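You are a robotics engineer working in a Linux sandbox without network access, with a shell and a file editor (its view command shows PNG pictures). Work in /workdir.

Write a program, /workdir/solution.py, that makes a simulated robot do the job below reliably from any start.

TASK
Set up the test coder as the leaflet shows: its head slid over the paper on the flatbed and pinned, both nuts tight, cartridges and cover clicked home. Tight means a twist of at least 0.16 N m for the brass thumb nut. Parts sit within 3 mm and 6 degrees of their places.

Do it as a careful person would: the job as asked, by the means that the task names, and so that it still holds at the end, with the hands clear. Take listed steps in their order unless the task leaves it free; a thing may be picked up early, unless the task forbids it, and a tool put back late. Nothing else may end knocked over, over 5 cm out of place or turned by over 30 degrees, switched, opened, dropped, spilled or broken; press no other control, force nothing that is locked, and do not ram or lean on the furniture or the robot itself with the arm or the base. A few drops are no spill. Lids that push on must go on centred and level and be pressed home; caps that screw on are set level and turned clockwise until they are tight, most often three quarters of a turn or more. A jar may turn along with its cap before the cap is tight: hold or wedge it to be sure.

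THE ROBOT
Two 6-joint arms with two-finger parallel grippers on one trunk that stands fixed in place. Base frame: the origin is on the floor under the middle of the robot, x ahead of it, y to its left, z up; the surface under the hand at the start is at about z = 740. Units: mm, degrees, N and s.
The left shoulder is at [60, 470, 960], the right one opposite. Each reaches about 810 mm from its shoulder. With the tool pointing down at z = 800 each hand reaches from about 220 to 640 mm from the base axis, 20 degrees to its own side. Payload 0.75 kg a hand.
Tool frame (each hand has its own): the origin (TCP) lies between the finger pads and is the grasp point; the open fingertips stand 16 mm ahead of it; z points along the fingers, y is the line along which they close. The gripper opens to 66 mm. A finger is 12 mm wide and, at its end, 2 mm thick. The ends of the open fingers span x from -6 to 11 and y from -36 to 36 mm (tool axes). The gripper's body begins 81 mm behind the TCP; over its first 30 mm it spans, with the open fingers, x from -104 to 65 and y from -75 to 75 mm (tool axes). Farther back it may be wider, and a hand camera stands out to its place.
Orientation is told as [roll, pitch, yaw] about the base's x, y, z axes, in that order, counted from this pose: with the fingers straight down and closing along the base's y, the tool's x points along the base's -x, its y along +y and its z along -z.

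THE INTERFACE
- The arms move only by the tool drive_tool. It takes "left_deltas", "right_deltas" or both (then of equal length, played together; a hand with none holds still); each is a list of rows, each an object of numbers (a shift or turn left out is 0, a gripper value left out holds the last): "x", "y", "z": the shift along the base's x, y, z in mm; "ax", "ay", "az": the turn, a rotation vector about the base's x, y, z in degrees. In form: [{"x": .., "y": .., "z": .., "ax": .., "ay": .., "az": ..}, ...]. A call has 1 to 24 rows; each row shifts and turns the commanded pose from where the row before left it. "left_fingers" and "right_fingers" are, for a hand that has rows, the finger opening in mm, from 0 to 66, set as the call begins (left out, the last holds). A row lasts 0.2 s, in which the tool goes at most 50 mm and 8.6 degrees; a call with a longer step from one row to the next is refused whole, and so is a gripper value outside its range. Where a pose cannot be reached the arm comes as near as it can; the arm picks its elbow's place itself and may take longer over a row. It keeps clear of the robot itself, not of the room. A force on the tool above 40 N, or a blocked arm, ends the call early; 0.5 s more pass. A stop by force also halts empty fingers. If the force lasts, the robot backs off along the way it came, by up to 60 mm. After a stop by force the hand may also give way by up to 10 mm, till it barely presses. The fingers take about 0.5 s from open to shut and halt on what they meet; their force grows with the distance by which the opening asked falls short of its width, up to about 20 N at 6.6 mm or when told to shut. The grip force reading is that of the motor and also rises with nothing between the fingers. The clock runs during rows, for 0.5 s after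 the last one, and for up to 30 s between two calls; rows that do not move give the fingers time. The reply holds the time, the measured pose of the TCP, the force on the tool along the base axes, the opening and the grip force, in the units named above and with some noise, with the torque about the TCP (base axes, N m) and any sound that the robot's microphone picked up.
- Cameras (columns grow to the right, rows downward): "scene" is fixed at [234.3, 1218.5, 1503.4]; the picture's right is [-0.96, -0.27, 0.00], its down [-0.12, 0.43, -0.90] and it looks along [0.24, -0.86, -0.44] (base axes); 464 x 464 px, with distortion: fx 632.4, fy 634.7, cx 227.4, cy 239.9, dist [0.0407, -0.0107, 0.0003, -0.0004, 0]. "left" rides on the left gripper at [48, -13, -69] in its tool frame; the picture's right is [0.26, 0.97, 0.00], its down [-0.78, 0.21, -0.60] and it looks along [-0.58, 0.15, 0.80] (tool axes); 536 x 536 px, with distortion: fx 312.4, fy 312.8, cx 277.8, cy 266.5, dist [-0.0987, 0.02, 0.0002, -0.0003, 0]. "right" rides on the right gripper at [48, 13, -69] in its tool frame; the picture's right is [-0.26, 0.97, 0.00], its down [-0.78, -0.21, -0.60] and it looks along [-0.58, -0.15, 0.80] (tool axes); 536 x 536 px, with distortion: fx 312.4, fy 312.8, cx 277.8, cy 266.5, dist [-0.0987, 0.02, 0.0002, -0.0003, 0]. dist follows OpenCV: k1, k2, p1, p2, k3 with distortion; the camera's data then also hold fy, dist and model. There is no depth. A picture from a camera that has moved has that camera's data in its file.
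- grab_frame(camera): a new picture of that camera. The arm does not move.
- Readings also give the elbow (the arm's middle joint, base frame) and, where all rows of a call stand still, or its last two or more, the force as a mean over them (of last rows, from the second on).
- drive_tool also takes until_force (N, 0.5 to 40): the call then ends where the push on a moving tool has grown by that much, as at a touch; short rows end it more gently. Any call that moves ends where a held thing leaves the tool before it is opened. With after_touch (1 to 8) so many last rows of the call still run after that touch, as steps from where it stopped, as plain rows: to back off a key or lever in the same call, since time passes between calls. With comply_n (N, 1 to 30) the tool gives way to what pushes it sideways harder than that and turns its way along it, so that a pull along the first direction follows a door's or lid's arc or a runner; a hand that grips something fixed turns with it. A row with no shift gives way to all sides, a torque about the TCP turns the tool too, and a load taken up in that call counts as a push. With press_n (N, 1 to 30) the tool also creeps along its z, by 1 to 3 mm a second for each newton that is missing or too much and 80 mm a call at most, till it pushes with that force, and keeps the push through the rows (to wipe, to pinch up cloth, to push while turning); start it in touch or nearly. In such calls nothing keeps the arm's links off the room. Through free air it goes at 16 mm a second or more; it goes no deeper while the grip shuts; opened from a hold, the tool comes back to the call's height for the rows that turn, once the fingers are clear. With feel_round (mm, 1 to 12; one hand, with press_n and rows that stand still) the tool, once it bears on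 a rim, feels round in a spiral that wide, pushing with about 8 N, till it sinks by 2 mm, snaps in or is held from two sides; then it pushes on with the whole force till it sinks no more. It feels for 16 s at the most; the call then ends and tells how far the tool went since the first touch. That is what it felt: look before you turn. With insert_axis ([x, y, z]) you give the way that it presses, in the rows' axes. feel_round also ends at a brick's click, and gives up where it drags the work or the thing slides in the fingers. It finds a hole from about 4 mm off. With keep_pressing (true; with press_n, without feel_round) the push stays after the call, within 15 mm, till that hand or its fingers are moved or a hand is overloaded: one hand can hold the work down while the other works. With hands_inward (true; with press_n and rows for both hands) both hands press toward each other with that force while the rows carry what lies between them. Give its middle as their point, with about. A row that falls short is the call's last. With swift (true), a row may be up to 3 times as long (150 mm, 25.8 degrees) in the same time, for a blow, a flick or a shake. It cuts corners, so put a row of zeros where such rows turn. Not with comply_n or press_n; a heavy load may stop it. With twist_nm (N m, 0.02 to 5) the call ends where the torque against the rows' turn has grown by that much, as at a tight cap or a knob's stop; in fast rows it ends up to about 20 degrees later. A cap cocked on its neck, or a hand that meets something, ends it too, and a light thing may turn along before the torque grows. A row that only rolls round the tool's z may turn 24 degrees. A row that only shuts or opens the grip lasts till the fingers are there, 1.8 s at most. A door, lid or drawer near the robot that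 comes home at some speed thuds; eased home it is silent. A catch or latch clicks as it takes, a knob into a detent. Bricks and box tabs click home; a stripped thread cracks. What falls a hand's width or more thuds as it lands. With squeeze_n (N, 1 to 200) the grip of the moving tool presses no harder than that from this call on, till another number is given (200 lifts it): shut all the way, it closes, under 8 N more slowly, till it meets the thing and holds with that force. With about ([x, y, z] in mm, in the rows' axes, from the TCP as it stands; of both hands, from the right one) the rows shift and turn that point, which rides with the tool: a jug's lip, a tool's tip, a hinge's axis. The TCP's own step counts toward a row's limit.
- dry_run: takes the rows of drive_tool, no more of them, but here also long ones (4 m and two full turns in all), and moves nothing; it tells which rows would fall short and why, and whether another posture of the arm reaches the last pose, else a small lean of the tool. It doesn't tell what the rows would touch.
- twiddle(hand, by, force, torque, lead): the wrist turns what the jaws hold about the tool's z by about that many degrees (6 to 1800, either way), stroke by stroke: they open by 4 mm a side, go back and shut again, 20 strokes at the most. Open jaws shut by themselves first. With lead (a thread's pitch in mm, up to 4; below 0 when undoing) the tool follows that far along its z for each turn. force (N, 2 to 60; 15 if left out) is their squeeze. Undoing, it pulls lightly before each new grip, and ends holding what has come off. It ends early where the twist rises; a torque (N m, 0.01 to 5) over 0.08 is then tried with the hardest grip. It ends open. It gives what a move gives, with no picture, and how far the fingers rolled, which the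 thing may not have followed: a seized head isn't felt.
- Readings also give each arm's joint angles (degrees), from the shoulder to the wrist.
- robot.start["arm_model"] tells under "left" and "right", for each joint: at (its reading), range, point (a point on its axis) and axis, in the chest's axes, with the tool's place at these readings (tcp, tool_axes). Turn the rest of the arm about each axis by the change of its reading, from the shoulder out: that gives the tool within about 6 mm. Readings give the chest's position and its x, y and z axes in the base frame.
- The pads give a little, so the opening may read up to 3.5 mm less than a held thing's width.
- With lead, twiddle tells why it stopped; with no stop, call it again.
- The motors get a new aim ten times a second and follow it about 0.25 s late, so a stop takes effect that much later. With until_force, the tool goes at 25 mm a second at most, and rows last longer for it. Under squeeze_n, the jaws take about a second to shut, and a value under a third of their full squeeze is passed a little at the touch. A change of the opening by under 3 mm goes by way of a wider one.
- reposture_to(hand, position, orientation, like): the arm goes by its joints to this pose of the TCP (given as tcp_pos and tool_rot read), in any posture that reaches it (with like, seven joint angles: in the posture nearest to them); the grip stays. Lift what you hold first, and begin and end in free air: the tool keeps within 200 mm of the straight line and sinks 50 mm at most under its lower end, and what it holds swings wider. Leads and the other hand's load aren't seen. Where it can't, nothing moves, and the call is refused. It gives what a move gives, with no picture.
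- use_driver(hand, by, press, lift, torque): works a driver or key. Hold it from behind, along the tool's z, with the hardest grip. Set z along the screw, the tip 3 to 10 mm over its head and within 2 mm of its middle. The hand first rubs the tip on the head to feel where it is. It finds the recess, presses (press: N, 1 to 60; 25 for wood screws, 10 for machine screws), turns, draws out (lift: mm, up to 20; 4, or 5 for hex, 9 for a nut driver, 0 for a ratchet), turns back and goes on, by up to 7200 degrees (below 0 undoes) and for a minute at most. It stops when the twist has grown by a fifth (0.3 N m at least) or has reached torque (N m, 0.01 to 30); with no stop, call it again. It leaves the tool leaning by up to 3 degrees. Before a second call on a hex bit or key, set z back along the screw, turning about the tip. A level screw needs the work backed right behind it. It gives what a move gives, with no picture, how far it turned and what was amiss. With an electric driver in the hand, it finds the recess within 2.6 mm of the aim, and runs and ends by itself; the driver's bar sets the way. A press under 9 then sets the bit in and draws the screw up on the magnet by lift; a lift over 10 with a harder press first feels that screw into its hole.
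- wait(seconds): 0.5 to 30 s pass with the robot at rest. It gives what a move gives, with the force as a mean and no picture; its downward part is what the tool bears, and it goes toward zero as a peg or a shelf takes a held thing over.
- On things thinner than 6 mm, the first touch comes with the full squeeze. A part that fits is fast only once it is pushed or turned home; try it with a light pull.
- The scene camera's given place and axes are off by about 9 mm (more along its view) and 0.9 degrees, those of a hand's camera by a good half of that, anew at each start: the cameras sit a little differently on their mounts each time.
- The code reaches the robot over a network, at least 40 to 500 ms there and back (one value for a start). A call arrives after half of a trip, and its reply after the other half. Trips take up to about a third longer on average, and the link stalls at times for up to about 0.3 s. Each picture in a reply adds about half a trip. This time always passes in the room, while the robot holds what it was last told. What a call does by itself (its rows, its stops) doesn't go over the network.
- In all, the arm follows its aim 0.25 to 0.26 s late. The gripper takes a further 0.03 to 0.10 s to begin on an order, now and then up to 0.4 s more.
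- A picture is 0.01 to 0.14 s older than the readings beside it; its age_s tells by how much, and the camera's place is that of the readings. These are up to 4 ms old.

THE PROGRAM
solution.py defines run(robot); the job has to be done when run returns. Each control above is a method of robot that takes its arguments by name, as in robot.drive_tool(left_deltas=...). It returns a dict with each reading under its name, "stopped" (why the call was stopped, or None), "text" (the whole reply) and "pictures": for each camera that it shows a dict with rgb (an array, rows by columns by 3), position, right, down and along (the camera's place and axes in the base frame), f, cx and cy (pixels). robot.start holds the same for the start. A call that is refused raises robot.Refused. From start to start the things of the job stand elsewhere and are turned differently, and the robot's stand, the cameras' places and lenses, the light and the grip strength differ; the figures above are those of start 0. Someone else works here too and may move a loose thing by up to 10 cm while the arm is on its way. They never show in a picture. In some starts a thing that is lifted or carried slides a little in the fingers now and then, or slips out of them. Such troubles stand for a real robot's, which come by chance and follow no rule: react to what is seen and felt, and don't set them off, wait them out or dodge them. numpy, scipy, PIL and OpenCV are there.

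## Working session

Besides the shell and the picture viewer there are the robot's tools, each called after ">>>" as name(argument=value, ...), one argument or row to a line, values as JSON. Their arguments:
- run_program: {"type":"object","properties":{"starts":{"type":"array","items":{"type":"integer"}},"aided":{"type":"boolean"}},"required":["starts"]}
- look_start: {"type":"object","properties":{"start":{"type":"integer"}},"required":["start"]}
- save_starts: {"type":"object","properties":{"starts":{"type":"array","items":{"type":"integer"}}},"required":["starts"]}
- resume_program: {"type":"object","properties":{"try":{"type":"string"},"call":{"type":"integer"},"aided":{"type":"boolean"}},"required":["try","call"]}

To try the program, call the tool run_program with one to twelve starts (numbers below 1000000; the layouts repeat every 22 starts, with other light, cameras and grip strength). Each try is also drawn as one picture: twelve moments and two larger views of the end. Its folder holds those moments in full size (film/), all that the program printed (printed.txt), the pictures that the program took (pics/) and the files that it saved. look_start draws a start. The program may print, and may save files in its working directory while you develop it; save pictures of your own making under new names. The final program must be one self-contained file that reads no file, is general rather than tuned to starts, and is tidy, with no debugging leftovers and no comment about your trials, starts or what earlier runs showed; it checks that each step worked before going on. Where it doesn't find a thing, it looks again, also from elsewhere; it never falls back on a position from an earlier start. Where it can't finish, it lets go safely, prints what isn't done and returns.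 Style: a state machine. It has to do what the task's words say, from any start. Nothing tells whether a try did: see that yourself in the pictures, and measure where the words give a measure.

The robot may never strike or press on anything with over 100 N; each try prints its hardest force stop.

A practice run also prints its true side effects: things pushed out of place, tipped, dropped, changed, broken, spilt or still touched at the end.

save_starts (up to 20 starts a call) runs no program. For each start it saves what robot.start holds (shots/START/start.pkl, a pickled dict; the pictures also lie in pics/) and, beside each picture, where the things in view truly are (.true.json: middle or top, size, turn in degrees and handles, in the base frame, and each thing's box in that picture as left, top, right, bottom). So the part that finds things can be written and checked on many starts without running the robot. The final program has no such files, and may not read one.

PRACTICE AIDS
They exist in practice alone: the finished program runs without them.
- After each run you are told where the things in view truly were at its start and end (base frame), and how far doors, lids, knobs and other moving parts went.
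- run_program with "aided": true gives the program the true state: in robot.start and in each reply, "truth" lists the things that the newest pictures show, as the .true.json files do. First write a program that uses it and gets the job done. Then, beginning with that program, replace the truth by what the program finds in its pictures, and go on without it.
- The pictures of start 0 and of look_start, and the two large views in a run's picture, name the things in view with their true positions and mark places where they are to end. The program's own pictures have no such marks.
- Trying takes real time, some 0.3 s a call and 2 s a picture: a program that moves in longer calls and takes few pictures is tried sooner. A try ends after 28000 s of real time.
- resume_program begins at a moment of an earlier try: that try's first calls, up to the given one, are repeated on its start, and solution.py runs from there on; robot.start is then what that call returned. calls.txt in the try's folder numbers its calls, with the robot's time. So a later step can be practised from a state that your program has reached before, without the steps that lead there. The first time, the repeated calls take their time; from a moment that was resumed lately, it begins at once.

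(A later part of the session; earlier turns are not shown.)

>>> run_program(
  starts=[0,2,3,4,6,7,13,14,15,16,17,18],
  aided=true,
)

```text
start 0: the program ran to its end; ended at 605 s after 308 calls; force stops 0; side effects: none; picture: runs/020_start0/film.png
truly, at the start (base frame, mm): paper guide middle [455.0, -339.0, 748.0], turned -179.0 degrees; paper guide middle [368.0, -336.0, 748.0], turned -68.0 degrees; hold-down roller middle [512.0, -400.0, 760.0], turned -90.0 degrees; lock pin middle [513.0, -550.0, 750.0], turned 41.0 degrees; photo eye middle [323.0, -495.0, 764.0], turned 35.0 degrees; brass thumb nut middle [702.0, -384.0, 748.0], turned 137.0 degrees; brass thumb nut middle [665.0, -308.0, 748.0], turned -40.0 degrees; print cartridge middle [548.0, 191.0, 770.0], turned -59.0 degrees; print cartridge middle [330.0, 117.0, 770.0], turned 127.0 degrees; print cartridge middle [640.0, 74.0, 770.0], turned -120.0 degrees; head cover middle [376.0, 285.0, 765.0], turned 101.0 degrees; coder head middle [524.0, -3.0, 807.0], slid to 0.0 (shut 0.0, open 215.0)
truly, at the end (base frame, mm): paper guide middle [411.0, -211.0, 770.0], turned -91.0 degrees; paper guide middle [411.0, -89.0, 770.0], turned 90.0 degrees; hold-down roller middle [512.0, -400.0, 760.0], turned -90.0 degrees; lock pin middle [513.0, -550.0, 750.0], turned 41.0 degrees; photo eye middle [323.0, -495.0, 764.0], turned 35.0 degrees; brass thumb nut middle [702.0, -384.0, 748.0], turned 137.0 degrees; brass thumb nut middle [395.0, -89.0, 786.0], turned 87.0 degrees; print cartridge middle [548.0, 191.0, 770.0], turned -59.0 degrees; print cartridge middle [330.0, 117.0, 770.0], turned 127.0 degrees; print cartridge middle [640.0, 74.0, 770.0], turned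 -120.0 degrees; head cover middle [376.0, 285.0, 765.0], turned 101.0 degrees
truly, parts that move: coder head slides from 0 (shut) to 215 (open) mm: 0 at the start, 0 to 0 on the way, 0 at the end
Giving up: the nut is not between the fingers
Not done: left thumb nut, right thumb nut, roller, lock pin, black cartridge, blue cartridge, red cartridge, cover, photo eye, head over the paper
calls 309 pics 55 real 622 cpu 73

start 2: the program ran to its end; ended at 1154 s after 571 calls; force stops 0; side effects: none; picture: runs/020_start2/film.png
truly, at the start (base frame, mm): paper guide middle [663.0, -130.0, 748.0], turned -7.0 degrees; paper guide middle [328.0, -293.0, 748.0], turned -160.0 degrees; hold-down roller middle [462.0, -250.0, 760.0], turned -90.0 degrees; lock pin middle [386.0, -333.0, 750.0], turned -156.0 degrees; photo eye middle [685.0, -287.0, 764.0], turned 55.0 degrees; brass thumb nut middle [339.0, -416.0, 748.0], turned 151.0 degrees; brass thumb nut middle [374.0, -223.0, 748.0], turned -162.0 degrees; print cartridge middle [289.0, 411.0, 770.0], turned -166.0 degrees; print cartridge middle [295.0, 352.0, 770.0], turned -61.0 degrees; print cartridge middle [621.0, -31.0, 770.0], turned 38.0 degrees; head cover middle [471.0, 315.0, 765.0], turned -141.0 degrees; coder head middle [474.0, 147.0, 807.0], slid to 0.0 (shut 0.0, open 215.0)
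truly, at the end (base frame, mm): paper guide middle [361.0, -61.0, 770.0], turned -90.0 degrees; paper guide middle [361.0, 61.0, 770.0], turned 90.0 degrees; hold-down roller middle [303.0, 1.0, 773.0], turned 90.0 degrees; photo eye middle [434.0, 57.0, 806.0], turned -79.0 degrees; brass thumb nut middle [345.0, 61.0, 786.0], turned 3.0 degrees; brass thumb nut middle [345.0, -61.0, 786.0], turned -23.0 degrees; head cover middle [434.0, 0.0, 833.0], turned 90.0 degrees
truly, parts that move: coder head slides from 0 (shut) to 215 (open) mm: 0 at the start, 0 to 145.8 on the way, 144.9 at the end
The coder is set up.
calls 572 pics 119 real 1115 cpu 138

start 3: the program ran to its end; ended at 1297 s after 589 calls; force stops 0; side effects: none; picture: runs/020_start3/film.png
truly, at the start (base frame, mm): paper guide middle [602.0, -327.0, 748.0], turned 93.0 degrees; paper guide middle [392.0, -374.0, 748.0], turned 104.0 degrees; hold-down roller middle [462.0, -450.0, 760.0], turned -90.0 degrees; lock pin middle [600.0, -93.0, 750.0], turned 141.0 degrees; photo eye middle [333.0, -417.0, 764.0], turned -99.0 degrees; brass thumb nut middle [396.0, -518.0, 748.0], turned -112.0 degrees; brass thumb nut middle [679.0, -498.0, 748.0], turned -164.0 degrees; print cartridge middle [550.0, 103.0, 770.0], turned 32.0 degrees; print cartridge middle [348.0, 102.0, 770.0], turned -26.0 degrees; print cartridge middle [672.0, -112.0, 770.0], turned 87.0 degrees; head cover middle [432.0, 259.0, 765.0], turned -137.0 degrees; coder head middle [474.0, -53.0, 807.0], slid to 0.0 (shut 0.0, open 215.0)
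truly, at the end (base frame, mm): paper guide middle [361.0, -261.0, 770.0], turned 90.0 degrees; paper guide middle [360.0, -140.0, 770.0], turned -90.0 degrees; hold-down roller middle [302.0, -200.0, 773.0], turned -90.0 degrees; photo eye middle [434.0, -142.0, 806.0], turned -116.0 degrees; brass thumb nut middle [345.0, -139.0, 786.0], turned 144.0 degrees; brass thumb nut middle [345.0, -261.0, 786.0], turned 14.0 degrees; head cover middle [434.0, -200.0, 833.0], turned 90.0 degrees; coder head middle [474.0, -198.0, 807.0], slid to 144.7 (shut 0.0, open 215.0)
truly, parts that move: coder head slides from 0 (shut) to 215 (open) mm: 0 at the start, 0 to 145.1 on the way, 144.7 at the end
The coder is set up.
calls 590 pics 123 real 1158 cpu 130

start 4: the program ran to its end; ended at 1012 s after 484 calls; force stops 1, the hardest at 40 N; side effects: none; picture: runs/020_start4/film.png
truly, at the start (base frame, mm): paper guide middle [325.0, -268.0, 748.0], turned 82.0 degrees; paper guide middle [409.0, -325.0, 748.0], turned 59.0 degrees; hold-down roller middle [512.0, -350.0, 760.0], turned -90.0 degrees; lock pin middle [642.0, -364.0, 750.0], turned -85.0 degrees; photo eye middle [695.0, -438.0, 764.0], turned 158.0 degrees; brass thumb nut middle [382.0, -532.0, 748.0], turned 44.0 degrees; brass thumb nut middle [391.0, -383.0, 748.0], turned 36.0 degrees; print cartridge middle [641.0, 19.0, 770.0], turned 82.0 degrees; print cartridge middle [378.0, 245.0, 770.0], turned 151.0 degrees; print cartridge middle [498.0, 328.0, 770.0], turned -130.0 degrees; head cover middle [542.0, 201.0, 765.0], turned -9.0 degrees; coder head middle [524.0, 47.0, 807.0], slid to 0.0 (shut 0.0, open 215.0)
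truly, at the end (base frame, mm): paper guide middle [412.0, -38.0, 770.0], turned 90.0 degrees; paper guide middle [412.0, -160.0, 770.0], turned -90.0 degrees; hold-down roller middle [353.0, -100.0, 773.0], turned 90.0 degrees; lock pin middle [565.0, -99.0, 858.0], turned 104.0 degrees; photo eye middle [695.0, -438.0, 764.0], turned 158.0 degrees; brass thumb nut middle [395.0, -161.0, 786.0], turned 72.0 degrees; brass thumb nut middle [395.0, -39.0, 786.0], turned -148.0 degrees; print cartridge middle [641.0, 19.0, 770.0], turned 82.0 degrees; print cartridge middle [378.0, 245.0, 770.0], turned 151.0 degrees; print cartridge middle [498.0, 328.0, 770.0], turned -130.0 degrees; head cover middle [542.0, 201.0, 765.0], turned -9.0 degrees
truly, parts that move: coder head slides from 0 (shut) to 215 (open) mm: 0 at the start, 0 to 145.1 on the way, 145 at the end
Giving up: the black cartridge did not come between the fingers
Not done: black cartridge, blue cartridge, red cartridge, cover, photo eye
calls 485 pics 83 real 1000 cpu 170

start 6: the program ran to its end; ended at 1367 s after 622 calls; force stops 0; side effects: none; picture: runs/020_start6/film.png
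truly, at the start (base frame, mm): paper guide middle [395.0, -314.0, 748.0], turned 157.0 degrees; paper guide middle [637.0, -191.0, 748.0], turned 45.0 degrees; hold-down roller middle [462.0, -350.0, 760.0], turned -90.0 degrees; lock pin middle [461.0, -505.0, 750.0], turned -26.0 degrees; photo eye middle [268.0, -222.0, 764.0], turned -47.0 degrees; brass thumb nut middle [377.0, -539.0, 748.0], turned -158.0 degrees; brass thumb nut middle [311.0, -326.0, 748.0], turned 60.0 degrees; print cartridge middle [342.0, 245.0, 770.0], turned 126.0 degrees; print cartridge middle [366.0, 176.0, 770.0], turned 50.0 degrees; print cartridge middle [630.0, 25.0, 770.0], turned 36.0 degrees; head cover middle [508.0, 232.0, 765.0], turned 119.0 degrees; coder head middle [474.0, 47.0, 807.0], slid to 0.0 (shut 0.0, open 215.0)
truly, at the end (base frame, mm): paper guide middle [361.0, -40.0, 770.0], turned -90.0 degrees; paper guide middle [361.0, -161.0, 770.0], turned 89.0 degrees; hold-down roller middle [303.0, -101.0, 773.0], turned -90.0 degrees; lock pin middle [514.0, -100.0, 858.0], turned 75.0 degrees; photo eye middle [434.0, -42.0, 806.0], turned 29.0 degrees; brass thumb nut middle [345.0, -161.0, 786.0], turned -87.0 degrees; brass thumb nut middle [345.0, -39.0, 786.0], turned 71.0 degrees; head cover middle [434.0, -100.0, 833.0], turned 90.0 degrees
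truly, parts that move: coder head slides from 0 (shut) to 215 (open) mm: 0 at the start, 0 to 146.6 on the way, 144.7 at the end
The coder is set up.
calls 623 pics 134 real 1206 cpu 152

start 7: the program ran to its end; ended at 1062 s after 558 calls; force stops 0; side effects: none; picture: runs/020_start7/film.png
truly, at the start (base frame, mm): paper guide middle [351.0, -349.0, 748.0], turned -162.0 degrees; paper guide middle [626.0, -230.0, 748.0], turned -37.0 degrees; hold-down roller middle [462.0, -300.0, 760.0], turned -90.0 degrees; lock pin middle [598.0, 33.0, 750.0], turned -124.0 degrees; photo eye middle [331.0, -447.0, 764.0], turned 20.0 degrees; brass thumb nut middle [359.0, -226.0, 748.0], turned -127.0 degrees; brass thumb nut middle [309.0, -258.0, 748.0], turned -177.0 degrees; print cartridge middle [504.0, 229.0, 770.0], turned 174.0 degrees; print cartridge middle [437.0, 243.0, 770.0], turned 76.0 degrees; print cartridge middle [385.0, 346.0, 770.0], turned -110.0 degrees; head cover middle [539.0, 311.0, 765.0], turned 1.0 degrees; coder head middle [474.0, 97.0, 807.0], slid to 0.0 (shut 0.0, open 215.0)
truly, at the end (base frame, mm): paper guide middle [361.0, 12.0, 770.0], turned 90.0 degrees; paper guide middle [361.0, -111.0, 770.0], turned -90.0 degrees; hold-down roller middle [302.0, -50.0, 773.0], turned -90.0 degrees; photo eye middle [435.0, 7.0, 806.0], turned 126.0 degrees; brass thumb nut middle [345.0, 11.0, 786.0], turned 112.0 degrees; brass thumb nut middle [345.0, -111.0, 786.0], turned -114.0 degrees; head cover middle [434.0, -50.0, 833.0], turned 90.0 degrees
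truly, parts that move: coder head slides from 0 (shut) to 215 (open) mm: 0 at the start, 0 to 146.4 on the way, 145 at the end
The coder is set up.
calls 559 pics 115 real 1018 cpu 126

start 13: the program ran to its end; ended at 1420 s after 674 calls; force stops 0; side effects: none; picture: runs/020_start13/film.png
truly, at the start (base frame, mm): paper guide middle [399.0, -467.0, 748.0], turned 9.0 degrees; paper guide middle [548.0, -594.0, 748.0], turned -80.0 degrees; hold-down roller middle [512.0, -400.0, 760.0], turned -90.0 degrees; lock pin middle [514.0, -296.0, 750.0], turned 96.0 degrees; photo eye middle [347.0, -323.0, 764.0], turned 179.0 degrees; brass thumb nut middle [375.0, -405.0, 748.0], turned -75.0 degrees; brass thumb nut middle [636.0, -363.0, 748.0], turned 72.0 degrees; print cartridge middle [474.0, 107.0, 770.0], turned -131.0 degrees; print cartridge middle [312.0, 77.0, 770.0], turned 174.0 degrees; print cartridge middle [352.0, 309.0, 770.0], turned 7.0 degrees; head cover middle [599.0, 190.0, 765.0], turned 70.0 degrees; coder head middle [524.0, -3.0, 807.0], slid to 0.0 (shut 0.0, open 215.0)
truly, at the end (base frame, mm): paper guide middle [411.0, -89.0, 770.0], turned -90.0 degrees; paper guide middle [411.0, -211.0, 770.0], turned -90.0 degrees; hold-down roller middle [353.0, -149.0, 773.0], turned 90.0 degrees; lock pin middle [565.0, -150.0, 858.0], turned 171.0 degrees; photo eye middle [484.0, -93.0, 806.0], turned 170.0 degrees; brass thumb nut middle [395.0, -89.0, 786.0], turned 71.0 degrees; brass thumb nut middle [395.0, -211.0, 786.0], turned 140.0 degrees; print cartridge middle [484.0, -126.0, 804.0], turned -90.0 degrees; head cover middle [484.0, -150.0, 833.0], turned 90.0 degrees
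truly, parts that move: coder head slides from 0 (shut) to 215 (open) mm: 0 at the start, 0 to 145.3 on the way, 144.9 at the end
The coder is set up.
calls 675 pics 129 real 1240 cpu 154

start 14: the program ran to its end; ended at 775 s after 419 calls; force stops 0; side effects: none; picture: runs/020_start14/film.png
truly, at the start (base frame, mm): paper guide middle [647.0, -210.0, 748.0], turned 4.0 degrees; paper guide middle [377.0, -408.0, 748.0], turned -66.0 degrees; hold-down roller middle [462.0, -350.0, 760.0], turned -90.0 degrees; lock pin middle [599.0, -88.0, 750.0], turned 64.0 degrees; photo eye middle [275.0, -236.0, 764.0], turned -32.0 degrees; brass thumb nut middle [544.0, -463.0, 748.0], turned -121.0 degrees; brass thumb nut middle [295.0, -321.0, 748.0], turned -102.0 degrees; print cartridge middle [398.0, 169.0, 770.0], turned 123.0 degrees; print cartridge middle [319.0, 367.0, 770.0], turned -61.0 degrees; print cartridge middle [499.0, 179.0, 770.0], turned 26.0 degrees; head cover middle [356.0, 269.0, 765.0], turned -153.0 degrees; coder head middle [474.0, 47.0, 807.0], slid to 0.0 (shut 0.0, open 215.0)
truly, at the end (base frame, mm): paper guide middle [361.0, -162.0, 770.0], turned 90.0 degrees; paper guide middle [362.0, -38.0, 770.0], turned 90.0 degrees; hold-down roller middle [462.0, -350.0, 760.0], turned -90.0 degrees; lock pin middle [599.0, -88.0, 750.0], turned 64.0 degrees; photo eye middle [275.0, -236.0, 764.0], turned -32.0 degrees; brass thumb nut middle [345.0, -39.0, 786.0], turned 8.0 degrees; brass thumb nut middle [345.0, -161.0, 786.0], turned -85.0 degrees; print cartridge middle [398.0, 169.0, 770.0], turned 123.0 degrees; print cartridge middle [319.0, 367.0, 770.0], turned -61.0 degrees; print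 cartridge middle [499.0, 179.0, 770.0], turned 26.0 degrees; head cover middle [356.0, 269.0, 765.0], turned -153.0 degrees
truly, parts that move: coder head slides from 0 (shut) to 215 (open) mm: 0 at the start, 0 to 0 on the way, 0 at the end
Giving up: the nut is not between the fingers
Not done: right thumb nut, roller, lock pin, black cartridge, blue cartridge, red cartridge, cover, photo eye, head over the paper
calls 420 pics 71 real 754 cpu 74

start 15: the program ran to its end; ended at 1356 s after 627 calls; force stops 0; side effects: none; picture: runs/020_start15/film.png
truly, at the start (base frame, mm): paper guide middle [365.0, -205.0, 748.0], turned 95.0 degrees; hold-down roller middle [462.0, -250.0, 760.0], turned -90.0 degrees; lock pin middle [602.0, -350.0, 750.0], turned -40.0 degrees; photo eye middle [352.0, -277.0, 764.0], turned 160.0 degrees; brass thumb nut middle [447.0, -384.0, 748.0], turned 156.0 degrees; brass thumb nut middle [641.0, -289.0, 748.0], turned -14.0 degrees; print cartridge middle [285.0, 437.0, 770.0], turned -40.0 degrees; print cartridge middle [421.0, 469.0, 770.0], turned 83.0 degrees; print cartridge middle [605.0, 42.0, 770.0], turned -165.0 degrees; head cover middle [399.0, 390.0, 765.0], turned -142.0 degrees; coder head middle [474.0, 147.0, 807.0], slid to 0.0 (shut 0.0, open 215.0)
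truly, at the end (base frame, mm): paper guide middle [360.0, 61.0, 770.0], turned -90.0 degrees; paper guide middle [361.0, -61.0, 770.0], turned 90.0 degrees; hold-down roller middle [304.0, -1.0, 773.0], turned 90.0 degrees; photo eye middle [434.0, 58.0, 806.0], turned 56.0 degrees; brass thumb nut middle [345.0, -61.0, 786.0], turned -62.0 degrees; brass thumb nut middle [345.0, 61.0, 786.0], turned 0.0 degrees; head cover middle [434.0, 0.0, 833.0], turned 90.0 degrees; leaflet middle [666.0, 392.0, 873.0], turned -85.0 degrees
truly, parts that move: coder head slides from 0 (shut) to 215 (open) mm: 0 at the start, 0 to 145.4 on the way, 144.9 at the end
The coder is set up.
calls 628 pics 123 real 1158 cpu 110

start 16: the program ran to its end; ended at 1130 s after 541 calls; force stops 0; side effects: none; picture: runs/020_start16/film.png
truly, at the start (base frame, mm): paper guide middle [648.0, 81.0, 748.0], turned 24.0 degrees; hold-down roller middle [462.0, -50.0, 760.0], turned -90.0 degrees; lock pin middle [372.0, -144.0, 750.0], turned 133.0 degrees; photo eye middle [288.0, -92.0, 764.0], turned 80.0 degrees; brass thumb nut middle [350.0, -54.0, 748.0], turned 154.0 degrees; brass thumb nut middle [536.0, -215.0, 748.0], turned 109.0 degrees; print cartridge middle [437.0, 644.0, 770.0], turned -12.0 degrees; print cartridge middle [281.0, 442.0, 770.0], turned 130.0 degrees; print cartridge middle [373.0, 561.0, 770.0], turned -60.0 degrees; head cover middle [654.0, 223.0, 765.0], turned -95.0 degrees; coder head middle [474.0, 347.0, 807.0], slid to 0.0 (shut 0.0, open 215.0)
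truly, at the end (base frame, mm): paper guide middle [361.0, 261.0, 770.0], turned -90.0 degrees; paper guide middle [361.0, 139.0, 770.0], turned -90.0 degrees; hold-down roller middle [303.0, 199.0, 773.0], turned 90.0 degrees; lock pin middle [515.0, 200.0, 858.0], turned -14.0 degrees; photo eye middle [434.0, 257.0, 806.0], turned 22.0 degrees; brass thumb nut middle [345.0, 261.0, 786.0], turned -159.0 degrees; brass thumb nut middle [345.0, 139.0, 786.0], turned 128.0 degrees; head cover middle [434.0, 200.0, 833.0], turned 90.0 degrees; coder head middle [474.0, 202.0, 807.0], slid to 144.9 (shut 0.0, open 215.0)
truly, parts that move: coder head slides from 0 (shut) to 215 (open) mm: 0 at the start, 0 to 145.4 on the way, 144.9 at the end
The coder is set up.
calls 542 pics 111 real 1044 cpu 113

start 17: the program ran to its end; ended at 1648 s after 664 calls; force stops 0; side effects: none; picture: runs/020_start17/film.png
truly, at the start (base frame, mm): paper guide middle [270.0, -344.0, 748.0], turned -13.0 degrees; paper guide middle [449.0, -397.0, 748.0], turned -134.0 degrees; hold-down roller middle [462.0, -250.0, 760.0], turned -90.0 degrees; lock pin middle [407.0, -156.0, 750.0], turned -19.0 degrees; photo eye middle [580.0, -233.0, 764.0], turned -27.0 degrees; brass thumb nut middle [310.0, -276.0, 748.0], turned 35.0 degrees; brass thumb nut middle [283.0, -198.0, 748.0], turned -27.0 degrees; print cartridge middle [576.0, 96.0, 770.0], turned -170.0 degrees; print cartridge middle [388.0, 372.0, 770.0], turned 107.0 degrees; print cartridge middle [456.0, 405.0, 770.0], turned 10.0 degrees; head cover middle [306.0, 385.0, 765.0], turned 125.0 degrees; coder head middle [474.0, 147.0, 807.0], slid to 0.0 (shut 0.0, open 215.0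)
truly, at the end (base frame, mm): paper guide middle [361.0, 61.0, 770.0], turned 91.0 degrees; paper guide middle [361.0, -62.0, 770.0], turned -90.0 degrees; hold-down roller middle [303.0, 0.0, 773.0], turned -90.0 degrees; lock pin middle [514.0, -1.0, 858.0], turned -147.0 degrees; photo eye middle [347.0, -39.0, 774.0], turned -90.0 degrees; brass thumb nut middle [345.0, 61.0, 786.0], turned 108.0 degrees; brass thumb nut middle [345.0, -61.0, 786.0], turned -7.0 degrees; head cover middle [434.0, 0.0, 833.0], turned 90.0 degrees
truly, parts that move: coder head slides from 0 (shut) to 215 (open) mm: 0 at the start, 0 to 146 on the way, 145.1 at the end
Giving up: the photo eye did not come between the fingers
Not done: photo eye
calls 665 pics 150 real 1624 cpu 430

start 18: the program ran to its end; ended at 808 s after 378 calls; force stops 0; side effects: none; picture: runs/020_start18/film.png
truly, at the start (base frame, mm): paper guide middle [396.0, -293.0, 748.0], turned 86.0 degrees; paper guide middle [412.0, -177.0, 748.0], turned -107.0 degrees; hold-down roller middle [512.0, -150.0, 760.0], turned -90.0 degrees; photo eye middle [477.0, -293.0, 764.0], turned -30.0 degrees; brass thumb nut middle [304.0, 119.0, 748.0], turned 156.0 degrees; brass thumb nut middle [363.0, -80.0, 748.0], turned 126.0 degrees; print cartridge middle [518.0, 409.0, 770.0], turned 167.0 degrees; print cartridge middle [413.0, 556.0, 770.0], turned -179.0 degrees; print cartridge middle [638.0, 360.0, 770.0], turned -170.0 degrees; head cover middle [423.0, 469.0, 765.0], turned -88.0 degrees; coder head middle [524.0, 247.0, 807.0], slid to 0.0 (shut 0.0, open 215.0)
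truly, at the end (base frame, mm): paper guide middle [411.0, 161.0, 770.0], turned -90.0 degrees; paper guide middle [411.0, 39.0, 770.0], turned 90.0 degrees; hold-down roller middle [511.0, -147.0, 760.0], turned -90.0 degrees; lock pin middle [668.0, 297.0, 750.0], turned -37.0 degrees; photo eye middle [477.0, -293.0, 764.0], turned -30.0 degrees; brass thumb nut middle [395.0, 161.0, 786.0], turned -134.0 degrees; brass thumb nut middle [395.0, 39.0, 786.0], turned -100.0 degrees; print cartridge middle [518.0, 409.0, 770.0], turned 167.0 degrees; print cartridge middle [413.0, 556.0, 770.0], turned -179.0 degrees; print cartridge middle [638.0, 360.0, 770.0], turned -170.0 degrees; head cover middle [423.0, 469.0, 765.0], turned -88.0 degrees; coder head middle [524.0, 247.0, 807.0], slid to 0.0 (shut 0.0, open 215.0)
truly, parts that move: coder head slides from 0 (shut) to 215 (open) mm: 0 at the start, 0 to 0 on the way, 0 at the end
Giving up: there is no way to take the roller
Not done: roller, lock pin, black cartridge, blue cartridge, red cartridge, cover, photo eye, head over the paper
calls 379 pics 77 real 816 cpu 108
```

```bash
cd /workdir; ls runs | tail -15; wc -l src/*.py; for s in 0 14; do echo "=== $s"; grep -n -E "TROUBLE|not between|PROBE" runs/020_start$s/say.txt | head -20 | cut -c1-220; tail -12 runs/020_start$s/say.txt | cut -c1-220; done
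```

```text
019_start17
019_start8
019_start9
020_start0
020_start13
020_start14
020_start15
020_start16
020_start17
020_start18
020_start2
020_start3
020_start4
020_start6
020_start7
   263 src/p10_hand.py
   270 src/p11_handling.py
   313 src/p12_job.py
   211 src/p1_geometry.py
   201 src/p2_vision.py
    64 src/p3_gripper.py
    71 src/p4_things.py
   308 src/p5_arm.py
    89 src/p6_sight.py
   157 src/p7_parts.py
   355 src/p8_plan.py
   213 src/p9_find.py
  2515 total
=== 0
116:[203] TROUBLE the nut is not between the fingers
124:[218] TROUBLE the nut is not between the fingers
132:[230] TROUBLE the nut is not between the fingers
140:[241] TROUBLE the nut is not between the fingers
148:[253] TROUBLE the nut is not between the fingers
156:[264] TROUBLE the nut is not between the fingers
164:[275] TROUBLE the nut is not between the fingers
176:[294] TROUBLE the nut is not between the fingers
184:[305] TROUBLE the nut is not between the fingers
[294]   STROKE 63 313 [ 12.2 -10.2  12.2] [-2.7 -2.3 -0.9] twist 0.00 0.0 stopped in row 13 (right hand): the held thing left the tool [(786.0, 88.0)]
[294] TROUBLE the nut is not between the fingers
[294] STATE recover cpu 72
[296] STATE choose cpu 72
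[296] STATE tighten cpu 72
[301]    orient 0.89 207 [ 0.   0.1 -0.1  0.  -0.  -0. ]
[303]   regrip [ 0.2  0.4 -0.4] [0.3 1.4 1.7]
[304]     REPLY ['stopped in row 9 (right hand): the held thing left the tool; the commanded pose is now the measured one']
[305]   STROKE 64 300 [ 12.6 -10.4  11. ] [-2.1 -1.  -0.9] twist 0.03 0.2 stopped in row 9 (right hand): the held thing left the tool; [(786.0, 87.0)]
[305] TROUBLE the nut is not between the fingers
[305] STATE give_up cpu 73
[308] STATE report cpu 73
=== 14
21:[32] TROUBLE the paper guide is not where it was
165:[298] TROUBLE the nut is not between the fingers
173:[309] TROUBLE the nut is not between the fingers
181:[323] TROUBLE the nut is not between the fingers
189:[335] TROUBLE the nut is not between the fingers
197:[346] TROUBLE the nut is not between the fingers
209:[365] TROUBLE the nut is not between the fingers
217:[377] TROUBLE the nut is not between the fingers
229:[397] TROUBLE the nut is not between the fingers
241:[416] TROUBLE the nut is not between the fingers
[399] STATE tighten cpu 73
[403]    orient 0.91 274 [ 0.1 -0.   0.1  0.   0.   0. ]
[405]   regrip [-1.1  0.6 -0.6] [0.9 0.6 2.9]
[407]     REPLY ['stopped in row 12 (right hand): the torque grew by the amount asked; the commanded pose is now the measured one']
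[408]   STROKE 123 300 [-0.7 -4.1 11.4] [-3.2 -4.2  5.8] twist -0.23 24.4 stopped in row 12 (right hand): the torque grew by the amoun [(786.0, 8.0), (786.0, -85.0)]
[412]    orient 0.91 340 [-0.2  0.1 -0.1  0.   0.   0. ]
[414]   regrip [0.1 0.6 0.3] [-3.3 -3.9  1.9]
[415]     REPLY ['stopped in row 17 (right hand): the held thing left the tool; the commanded pose is now the measured one']
[416]   STROKE 107 423 [  1.8 -16.6  11.1] [-1.   0.2  1.6] twist 0.00 0.0 stopped in row 17 (right hand): the held thing left the tool [(786.0, 8.0), (786.0, -85.0)]
[416] TROUBLE the nut is not between the fingers
[416] STATE give_up cpu 74
[419] STATE report cpu 74
```

```bash
cd /workdir; cat src/p11_handling.py
```

```text
from p10_hand import *  # local
# ---------------------------------------------------------------------------------------------
# Taking, setting down and fitting parts.
# ---------------------------------------------------------------------------------------------


SLANT, SLANT_REACH = 4.5, 2.3
STROKE, NUT_TWIST = 300.0, 0.23
DIAGONALS = unit([(0.8, 1, 0), (-0.8, -1, 0), (-0.8, 1, 0), (0.8, -1, 0)])
SPIRAL = np.array([turn(52 * k * EZ)[:, 0] * (0.6 + 0.16 * k) * (k < 17) for k in range(1, 18)])


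class Missing(Trouble):
    """A part is not where it was thought to be."""

    def __init__(self, part, place):
        super().__init__("the " + part.kind.name + " is not where it was")
        self.part, self.place = part, place


class Handler(Hand):
    def __init__(self, robot, name, scene):
        super().__init__(robot, name, scene)
        self.width = 0.0

    def grasp(self):
        return Grasp(inverse(self.part.pose), self.width, is_rough=self.grip.is_rough)

    def send(self, *rows, **options):
        """Plays the rows, and then makes sure that a held part is still between the fingers."""
        is_played = super().send(*rows, **options)
        if self.part is not None and self.opening < max(self.width - 7, self.width / 3):
            part, self.part = self.part, None
            raise Missing(part, apply(self.tool, part.middle))
        return is_played

    def room_at(self, tool, opening, part):
        q = self.joints(tool)
        return self.scene.obstacles(part).room(self, q[None], opening)[0] if np.isfinite(q).all() else -np.inf

    def line_up(self, part, move):
        """Goes over a part and looks at it. Gives the corrected grasp pose, or None if the move no longer fits."""
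        before = part.pose
        self.travel(self.joints(shifted(move.tool, move.way)), move.opening)
        if not self.sees(self.look(), part):
            raise Missing(part, part.middle)
        goal = part.pose @ inverse(before) @ move.tool
        needed = min(0.5, self.room_at(move.tool, move.opening, part) - 0.7)
        is_near = np.linalg.norm(apply(goal, PINCH) - apply(move.tool, PINCH)) < 7 and angle_between(goal[:3, 1], move.tool[:3, 1]) < 12
        return goal if is_near and self.room_at(goal, move.opening, part) > needed else None

    def pick(self, part, move, goal):
        """Comes down round a part, shuts the fingers on it and lifts it."""
        is_tight = min(self.room_at(goal, move.opening, part), (move.opening - move.grasp.width) / 4) < 2.6
        self.glide(shifted(goal, 0.3 * move.way))
        self.glide(shifted(goal, (0.17 if is_tight else 0.1) * move.way), 5.0)
        if is_tight:
            self.glide(shifted(goal, 0.07 * move.way), 2.0)
        self.glide(goal, 3.0, free=False)
        say('  pick miss3', self.miss(goal), 'tight' * bool(is_tight), self.force)  # dev
        if self.miss(goal)[2] > 1.0:
            self.glide(goal, 2.0, free=False)
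            say('  pick miss4', self.miss(goal), self.force)  # dev
        off = (inverse(goal) @ self.tool @ np.r_[PINCH, 1])[:3] - PINCH
        self.set_fingers(0)
        width = move.grasp.width
        say('  shut', round(self.opening, 1), 'of', width)  # dev
        if not width - 6 < self.opening < width + (12 if move.grasp.is_rough else 4):
            self.set_fingers(move.opening)
            self.leave(move.way)
            raise Trouble("the " + part.kind.name + " did not come between the fingers")
        self.part, self.grip, self.width, self.held_share, part.holder = part, move.grasp, width, 0.0, self
        part.pose = shifted(inverse(move.grasp.pose), -off * (1, 0, 1))
        if not move.grasp.is_rough:
            self.fit_held(self.snap())
        if move.grasp.is_rough or part.is_lodged:
            self.leave(HOVER * EZ if part.is_lodged else move.way)
        else:
            self.withdraw()
        part.is_lodged = False
        self.look()

    def over(self, place, height):
        """The tool pose that holds the part this far above a place."""
        return raised(place, height) @ inverse(self.part.pose)

    def offset(self, place):
        """Where the held part's foot is, from a place."""
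        return (self.tool @ self.part.pose)[:3, 3] - place[:3, 3]

    def let_go(self, T):
        part, self.part = self.part, None
        part.pose, part.holder = T, None
        self.set_fingers(max(self.opening, self.width) + LET_GO)

    def set_down(self, move):
        self.travel(self.joints(self.over(move.place, 30)))
        self.look()
        self.glide(self.over(move.place, 6))
        self.glide(self.over(move.place, -1), 2.5, free=False)
        say('  set down', self.offset(move.place))  # dev
        self.let_go(shifted(move.place, self.offset(move.place) * (1, 1, 0)))
        self.withdraw()

    def height(self, place):
        return self.offset(place)[2]

    def bear_down(self, depth, force, sideways=np.zeros((1, 3))):
        """Lowers the held part, then keeps that force on it while it goes along the sideways shifts."""
        down = np.outer((0.4, 0.8, 1, 1), depth * -EZ if np.isscalar(depth) else depth)
        forces = force * np.r_[0, 0, 0.5, np.ones(1 + len(sideways))]
        self.rub(self.part.pose[:3, 3], np.vstack([down, down[-1] + sideways]), forces)

    def come_down(self, place, lead):
        """Brings the held part to just above where it would touch, with a last look on the way."""
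        self.glide(self.over(place, lead + 10), 5.0)
        self.look()
        self.glide(self.over(place, lead + 5.5), 4.0)
        self.glide(self.over(place, lead + 3), 3.0)

    def enter(self, place, lead, way=None):
        """Feels for the opening with the held part and tells whether its foot went in.

        It goes round in a spiral, or it leans one way and slides that way until its lower edge catches.
        """
        start = place if way is None else displaced(place, np.r_[-SLANT_REACH * way, SLANT * np.cross(EZ, way)])
        self.come_down(start, lead)
        miss = self.offset(start) - lead * EZ  # dev
        self.bear_down((lead - 0.7) * EZ - self.offset(start), 3.0,
                       SPIRAL if way is None else np.outer(np.linspace(0.8, 2 * SLANT_REACH + 1.5, 7), way))
        say('  TRY', self.part.kind.name, way, 'miss', miss, 'slid', self.offset(place) - lead * EZ, self.force[2])  # dev
        for _ in range(3):
            if self.is_blocked or self.height(place) < lead - 4.5:
                break
            self.bear_down(self.offset(place) * (-0.5, -0.5, 0) - 2.5 * EZ, 2.5)
            say('    pushed', self.offset(place) - lead * EZ, self.force[2])  # dev
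        return self.height(place) < lead - (4.5 if self.is_blocked else 3.0)

    def lift_off(self, place, height):
        self.glide(raised(self.tool, height - self.height(place)), 5.0, free=False)

    def press_home(self, place, clicks):
        """Presses the entered part down to its place and tells whether it got there."""
        if self.height(place) > 7:
            self.glide(self.over(place, 3), 3.0, free=False)
        for attempt, force in enumerate((6, 10, 14, 18, 22) if clicks else (4, 5, 7, 9, 12)):
            is_high = self.height(place) > (5 if clicks or attempt == 0 else 0)
            self.bear_down(np.clip(self.height(place) + 0.5, 0, 4), force, SPIRAL if is_high else np.zeros((1, 3)))
            say('  PRESS', force, self.offset(place), self.force[2], self.has_clicked)  # dev
            if self.has_clicked if clicks else self.height(place) < 1.2 and self.is_blocked:
                return True
        return False

    def fit(self, seat, place):
        """Puts the held part into its seat and lets go of it; a nut is only started on its thread."""
        self.travel(self.joints(self.over(place, seat.lead + 15)))
        self.look()
        self.has_clicked = False
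        for way in (None, *DIAGONALS[:2], None, *DIAGONALS[2:], None):
            if (self.start_thread(place, seat.lead) if seat.kind is NUT
                    else self.enter(place, seat.lead, way) and self.press_home(place, seat.clicks)):
                self.part.seat = seat
                self.ease()
                self.let_go(place)
                return
            self.lift_off(place, seat.lead + 15)
        raise Trouble("the " + seat.name + " does not go in")

    def unwind(self):
        """Rolls the wrist back to where a stroke begins."""
        self.roll(-STROKE / 2 - self.side * self.q[5])

    def start_thread(self, place, lead):
        """Sets the nut on its stud, turns it and tells whether the thread holds against a light pull."""
        self.unwind()
        place = place @ spin(turn_of(inverse(place) @ self.tool @ self.part.pose)[2])
        self.come_down(place, lead)
        self.bear_down((lead - 0.7) * EZ - self.offset(place), 3.0, 0.7 * SPIRAL)
        say('  NUT on', self.offset(place), self.force)  # dev
        self.roll(STROKE)
        height = self.height(place)
        say('  NUT turned', self.offset(place), self.force)  # dev
        self.glide(raised(self.tool, 6), 2.0, free=False)
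        say('  NUT pulled', self.offset(place), self.force)  # dev
        return self.height(place) < height + 3

    def come_round(self, place, height):
        """Brings the open fingers round a nut with the wrist rolled back, their tips this high over its foot."""
        def goal(above):
            upright = turn_onto(self.tool[:3, 2], -EZ) @ self.tool[:3, :3]
            return pose(place[:3, 3] + (TIP[2] + height + above) * EZ, upright)

        self.set_fingers(self.width + 16)
        self.glide(goal(12), 5.0, rest=0)
        self.unwind()
        self.look()
        self.glide(goal(4), 4.0)
        self.glide(goal(0), 3.0)
        say('  regrip', self.miss(goal(0), PINCH * EZ), self.force)  # dev
        if not self.settle(goal(0), 1.3, PINCH * EZ):
            raise Trouble("the hand does not come round the nut")

    def tighten(self, place):
        """Turns a started nut, stroke by stroke, until it has twice held against the twist."""
        turned, stops = STROKE, 0
        for _ in range(16):
            self.come_round(place, max(7.5, 12 - turned / 360))
            before, is_near = self.q[5], stops > 0 or turned > 1400
            self.roll(*((170, 9.0) if is_near else (STROKE, ROW_ROLL)), fingers=0, twist_nm=NUT_TWIST)
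            stroke = abs(self.q[5] - before)
            say('  STROKE', round(stroke), round(turned), apply(self.tool, TIP[2] * EZ) - place[:3, 3], self.force, 'twist %.2f' % self.twist, round(self.opening, 1), str(self.reply['stopped'])[:60], nut_truth(self))  # dev
            if abs(self.opening - self.width) > 6:
                raise Trouble("the nut is not between the fingers")
            stops = stops + 1 if "torque" in str(self.reply["stopped"]) else 0
            turned += stroke
            if stops > 1 and stroke < 70:
                nut_probe(self)  # dev
                self.set_fingers(self.width + 16)
                self.withdraw()
                return
        raise Trouble("the nut does not come tight")

    def check_seated(self, part):
        """Looks whether a part that was let go lies home; if it is stuck higher, it counts as loose again."""
        seat, views = part.seat, []
        for _ in range(2):
            self.withdraw()
            views.append(self.look())
            fit, excess = fit_seated(views, seat, part.pose, self.scene.coder().solids + self.screens(part))
            say('  SEATED %.2f %.0f excess %.1f' % (fit.share, fit.expected, excess))  # dev
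            if fit.share > 0.55 and excess < 2.3:
                return
        if fit.share < 0.35 and fit.expected > 40:
            raise Missing(part, part.middle)
        if excess > 2.3:
            part.pose, part.seat, part.is_lodged = fit.pose, None, True
            raise Trouble("the " + seat.name + " is not home")

    def measure_head(self, view):
        """Finds how far along its rail the head stands."""
        scene = self.scene
        fit = fit_shape([view], scene.head, pose((0, scene.head_y, 0)), (0.3, 10, 0.3, 0.1, 0.1, 0.1), (16, 10, 6, 4, 3, 2),
                        pose((HOLDER_X, scene.head_y, HOLDER_TOP)), scene.frame.solids + self.screens())
        say('   head %.2f %.0f' % (fit.share, fit.expected), to_vector(fit.pose))  # dev
        if fit.share > 0.5 and fit.expected > 30:
            scene.head_y = fit.pose[1, 3]
        return fit.share > 0.5 and fit.expected > 30

    def slide_head(self, move, target):
        """Grips the head and slides it along its rail."""
        scene, start = self.scene, self.scene.head_y
        self.travel(self.joints(shifted(move.tool, move.way)), move.opening)
        self.measure_head(self.look())
        goal = shifted(move.tool, (scene.head_y - start) * EY)
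        self.glide(shifted(goal, 0.2 * move.way))
        self.glide(goal, 4.0, free=False)
        self.set_fingers(0)
        say('  shut', round(self.opening, 1), 'of', move.grasp.width, self.miss(goal))  # dev
        gripped_at, lead = self.tool[1, 3] - scene.head_y, 0.0
        for _ in range(6):
            way = target - scene.head_y
            if abs(way) < 0.5:
                break
            self.glide(shifted(goal, (target - start + lead * np.sign(way)) * EY), 8.0 if abs(way) > 8 else 1.0, free=False)
            scene.head_y = self.tool[1, 3] - gripped_at
            lead += (target - scene.head_y) * np.sign(way)
            say('  slid', round(scene.head_y, 2), 'lead', round(lead, 1), self.force, self.reply.get('sound'), self.reply['stopped'])  # dev
        self.set_fingers(move.opening)
        self.withdraw()
        self.measure_head(self.look(with_head=False))
```

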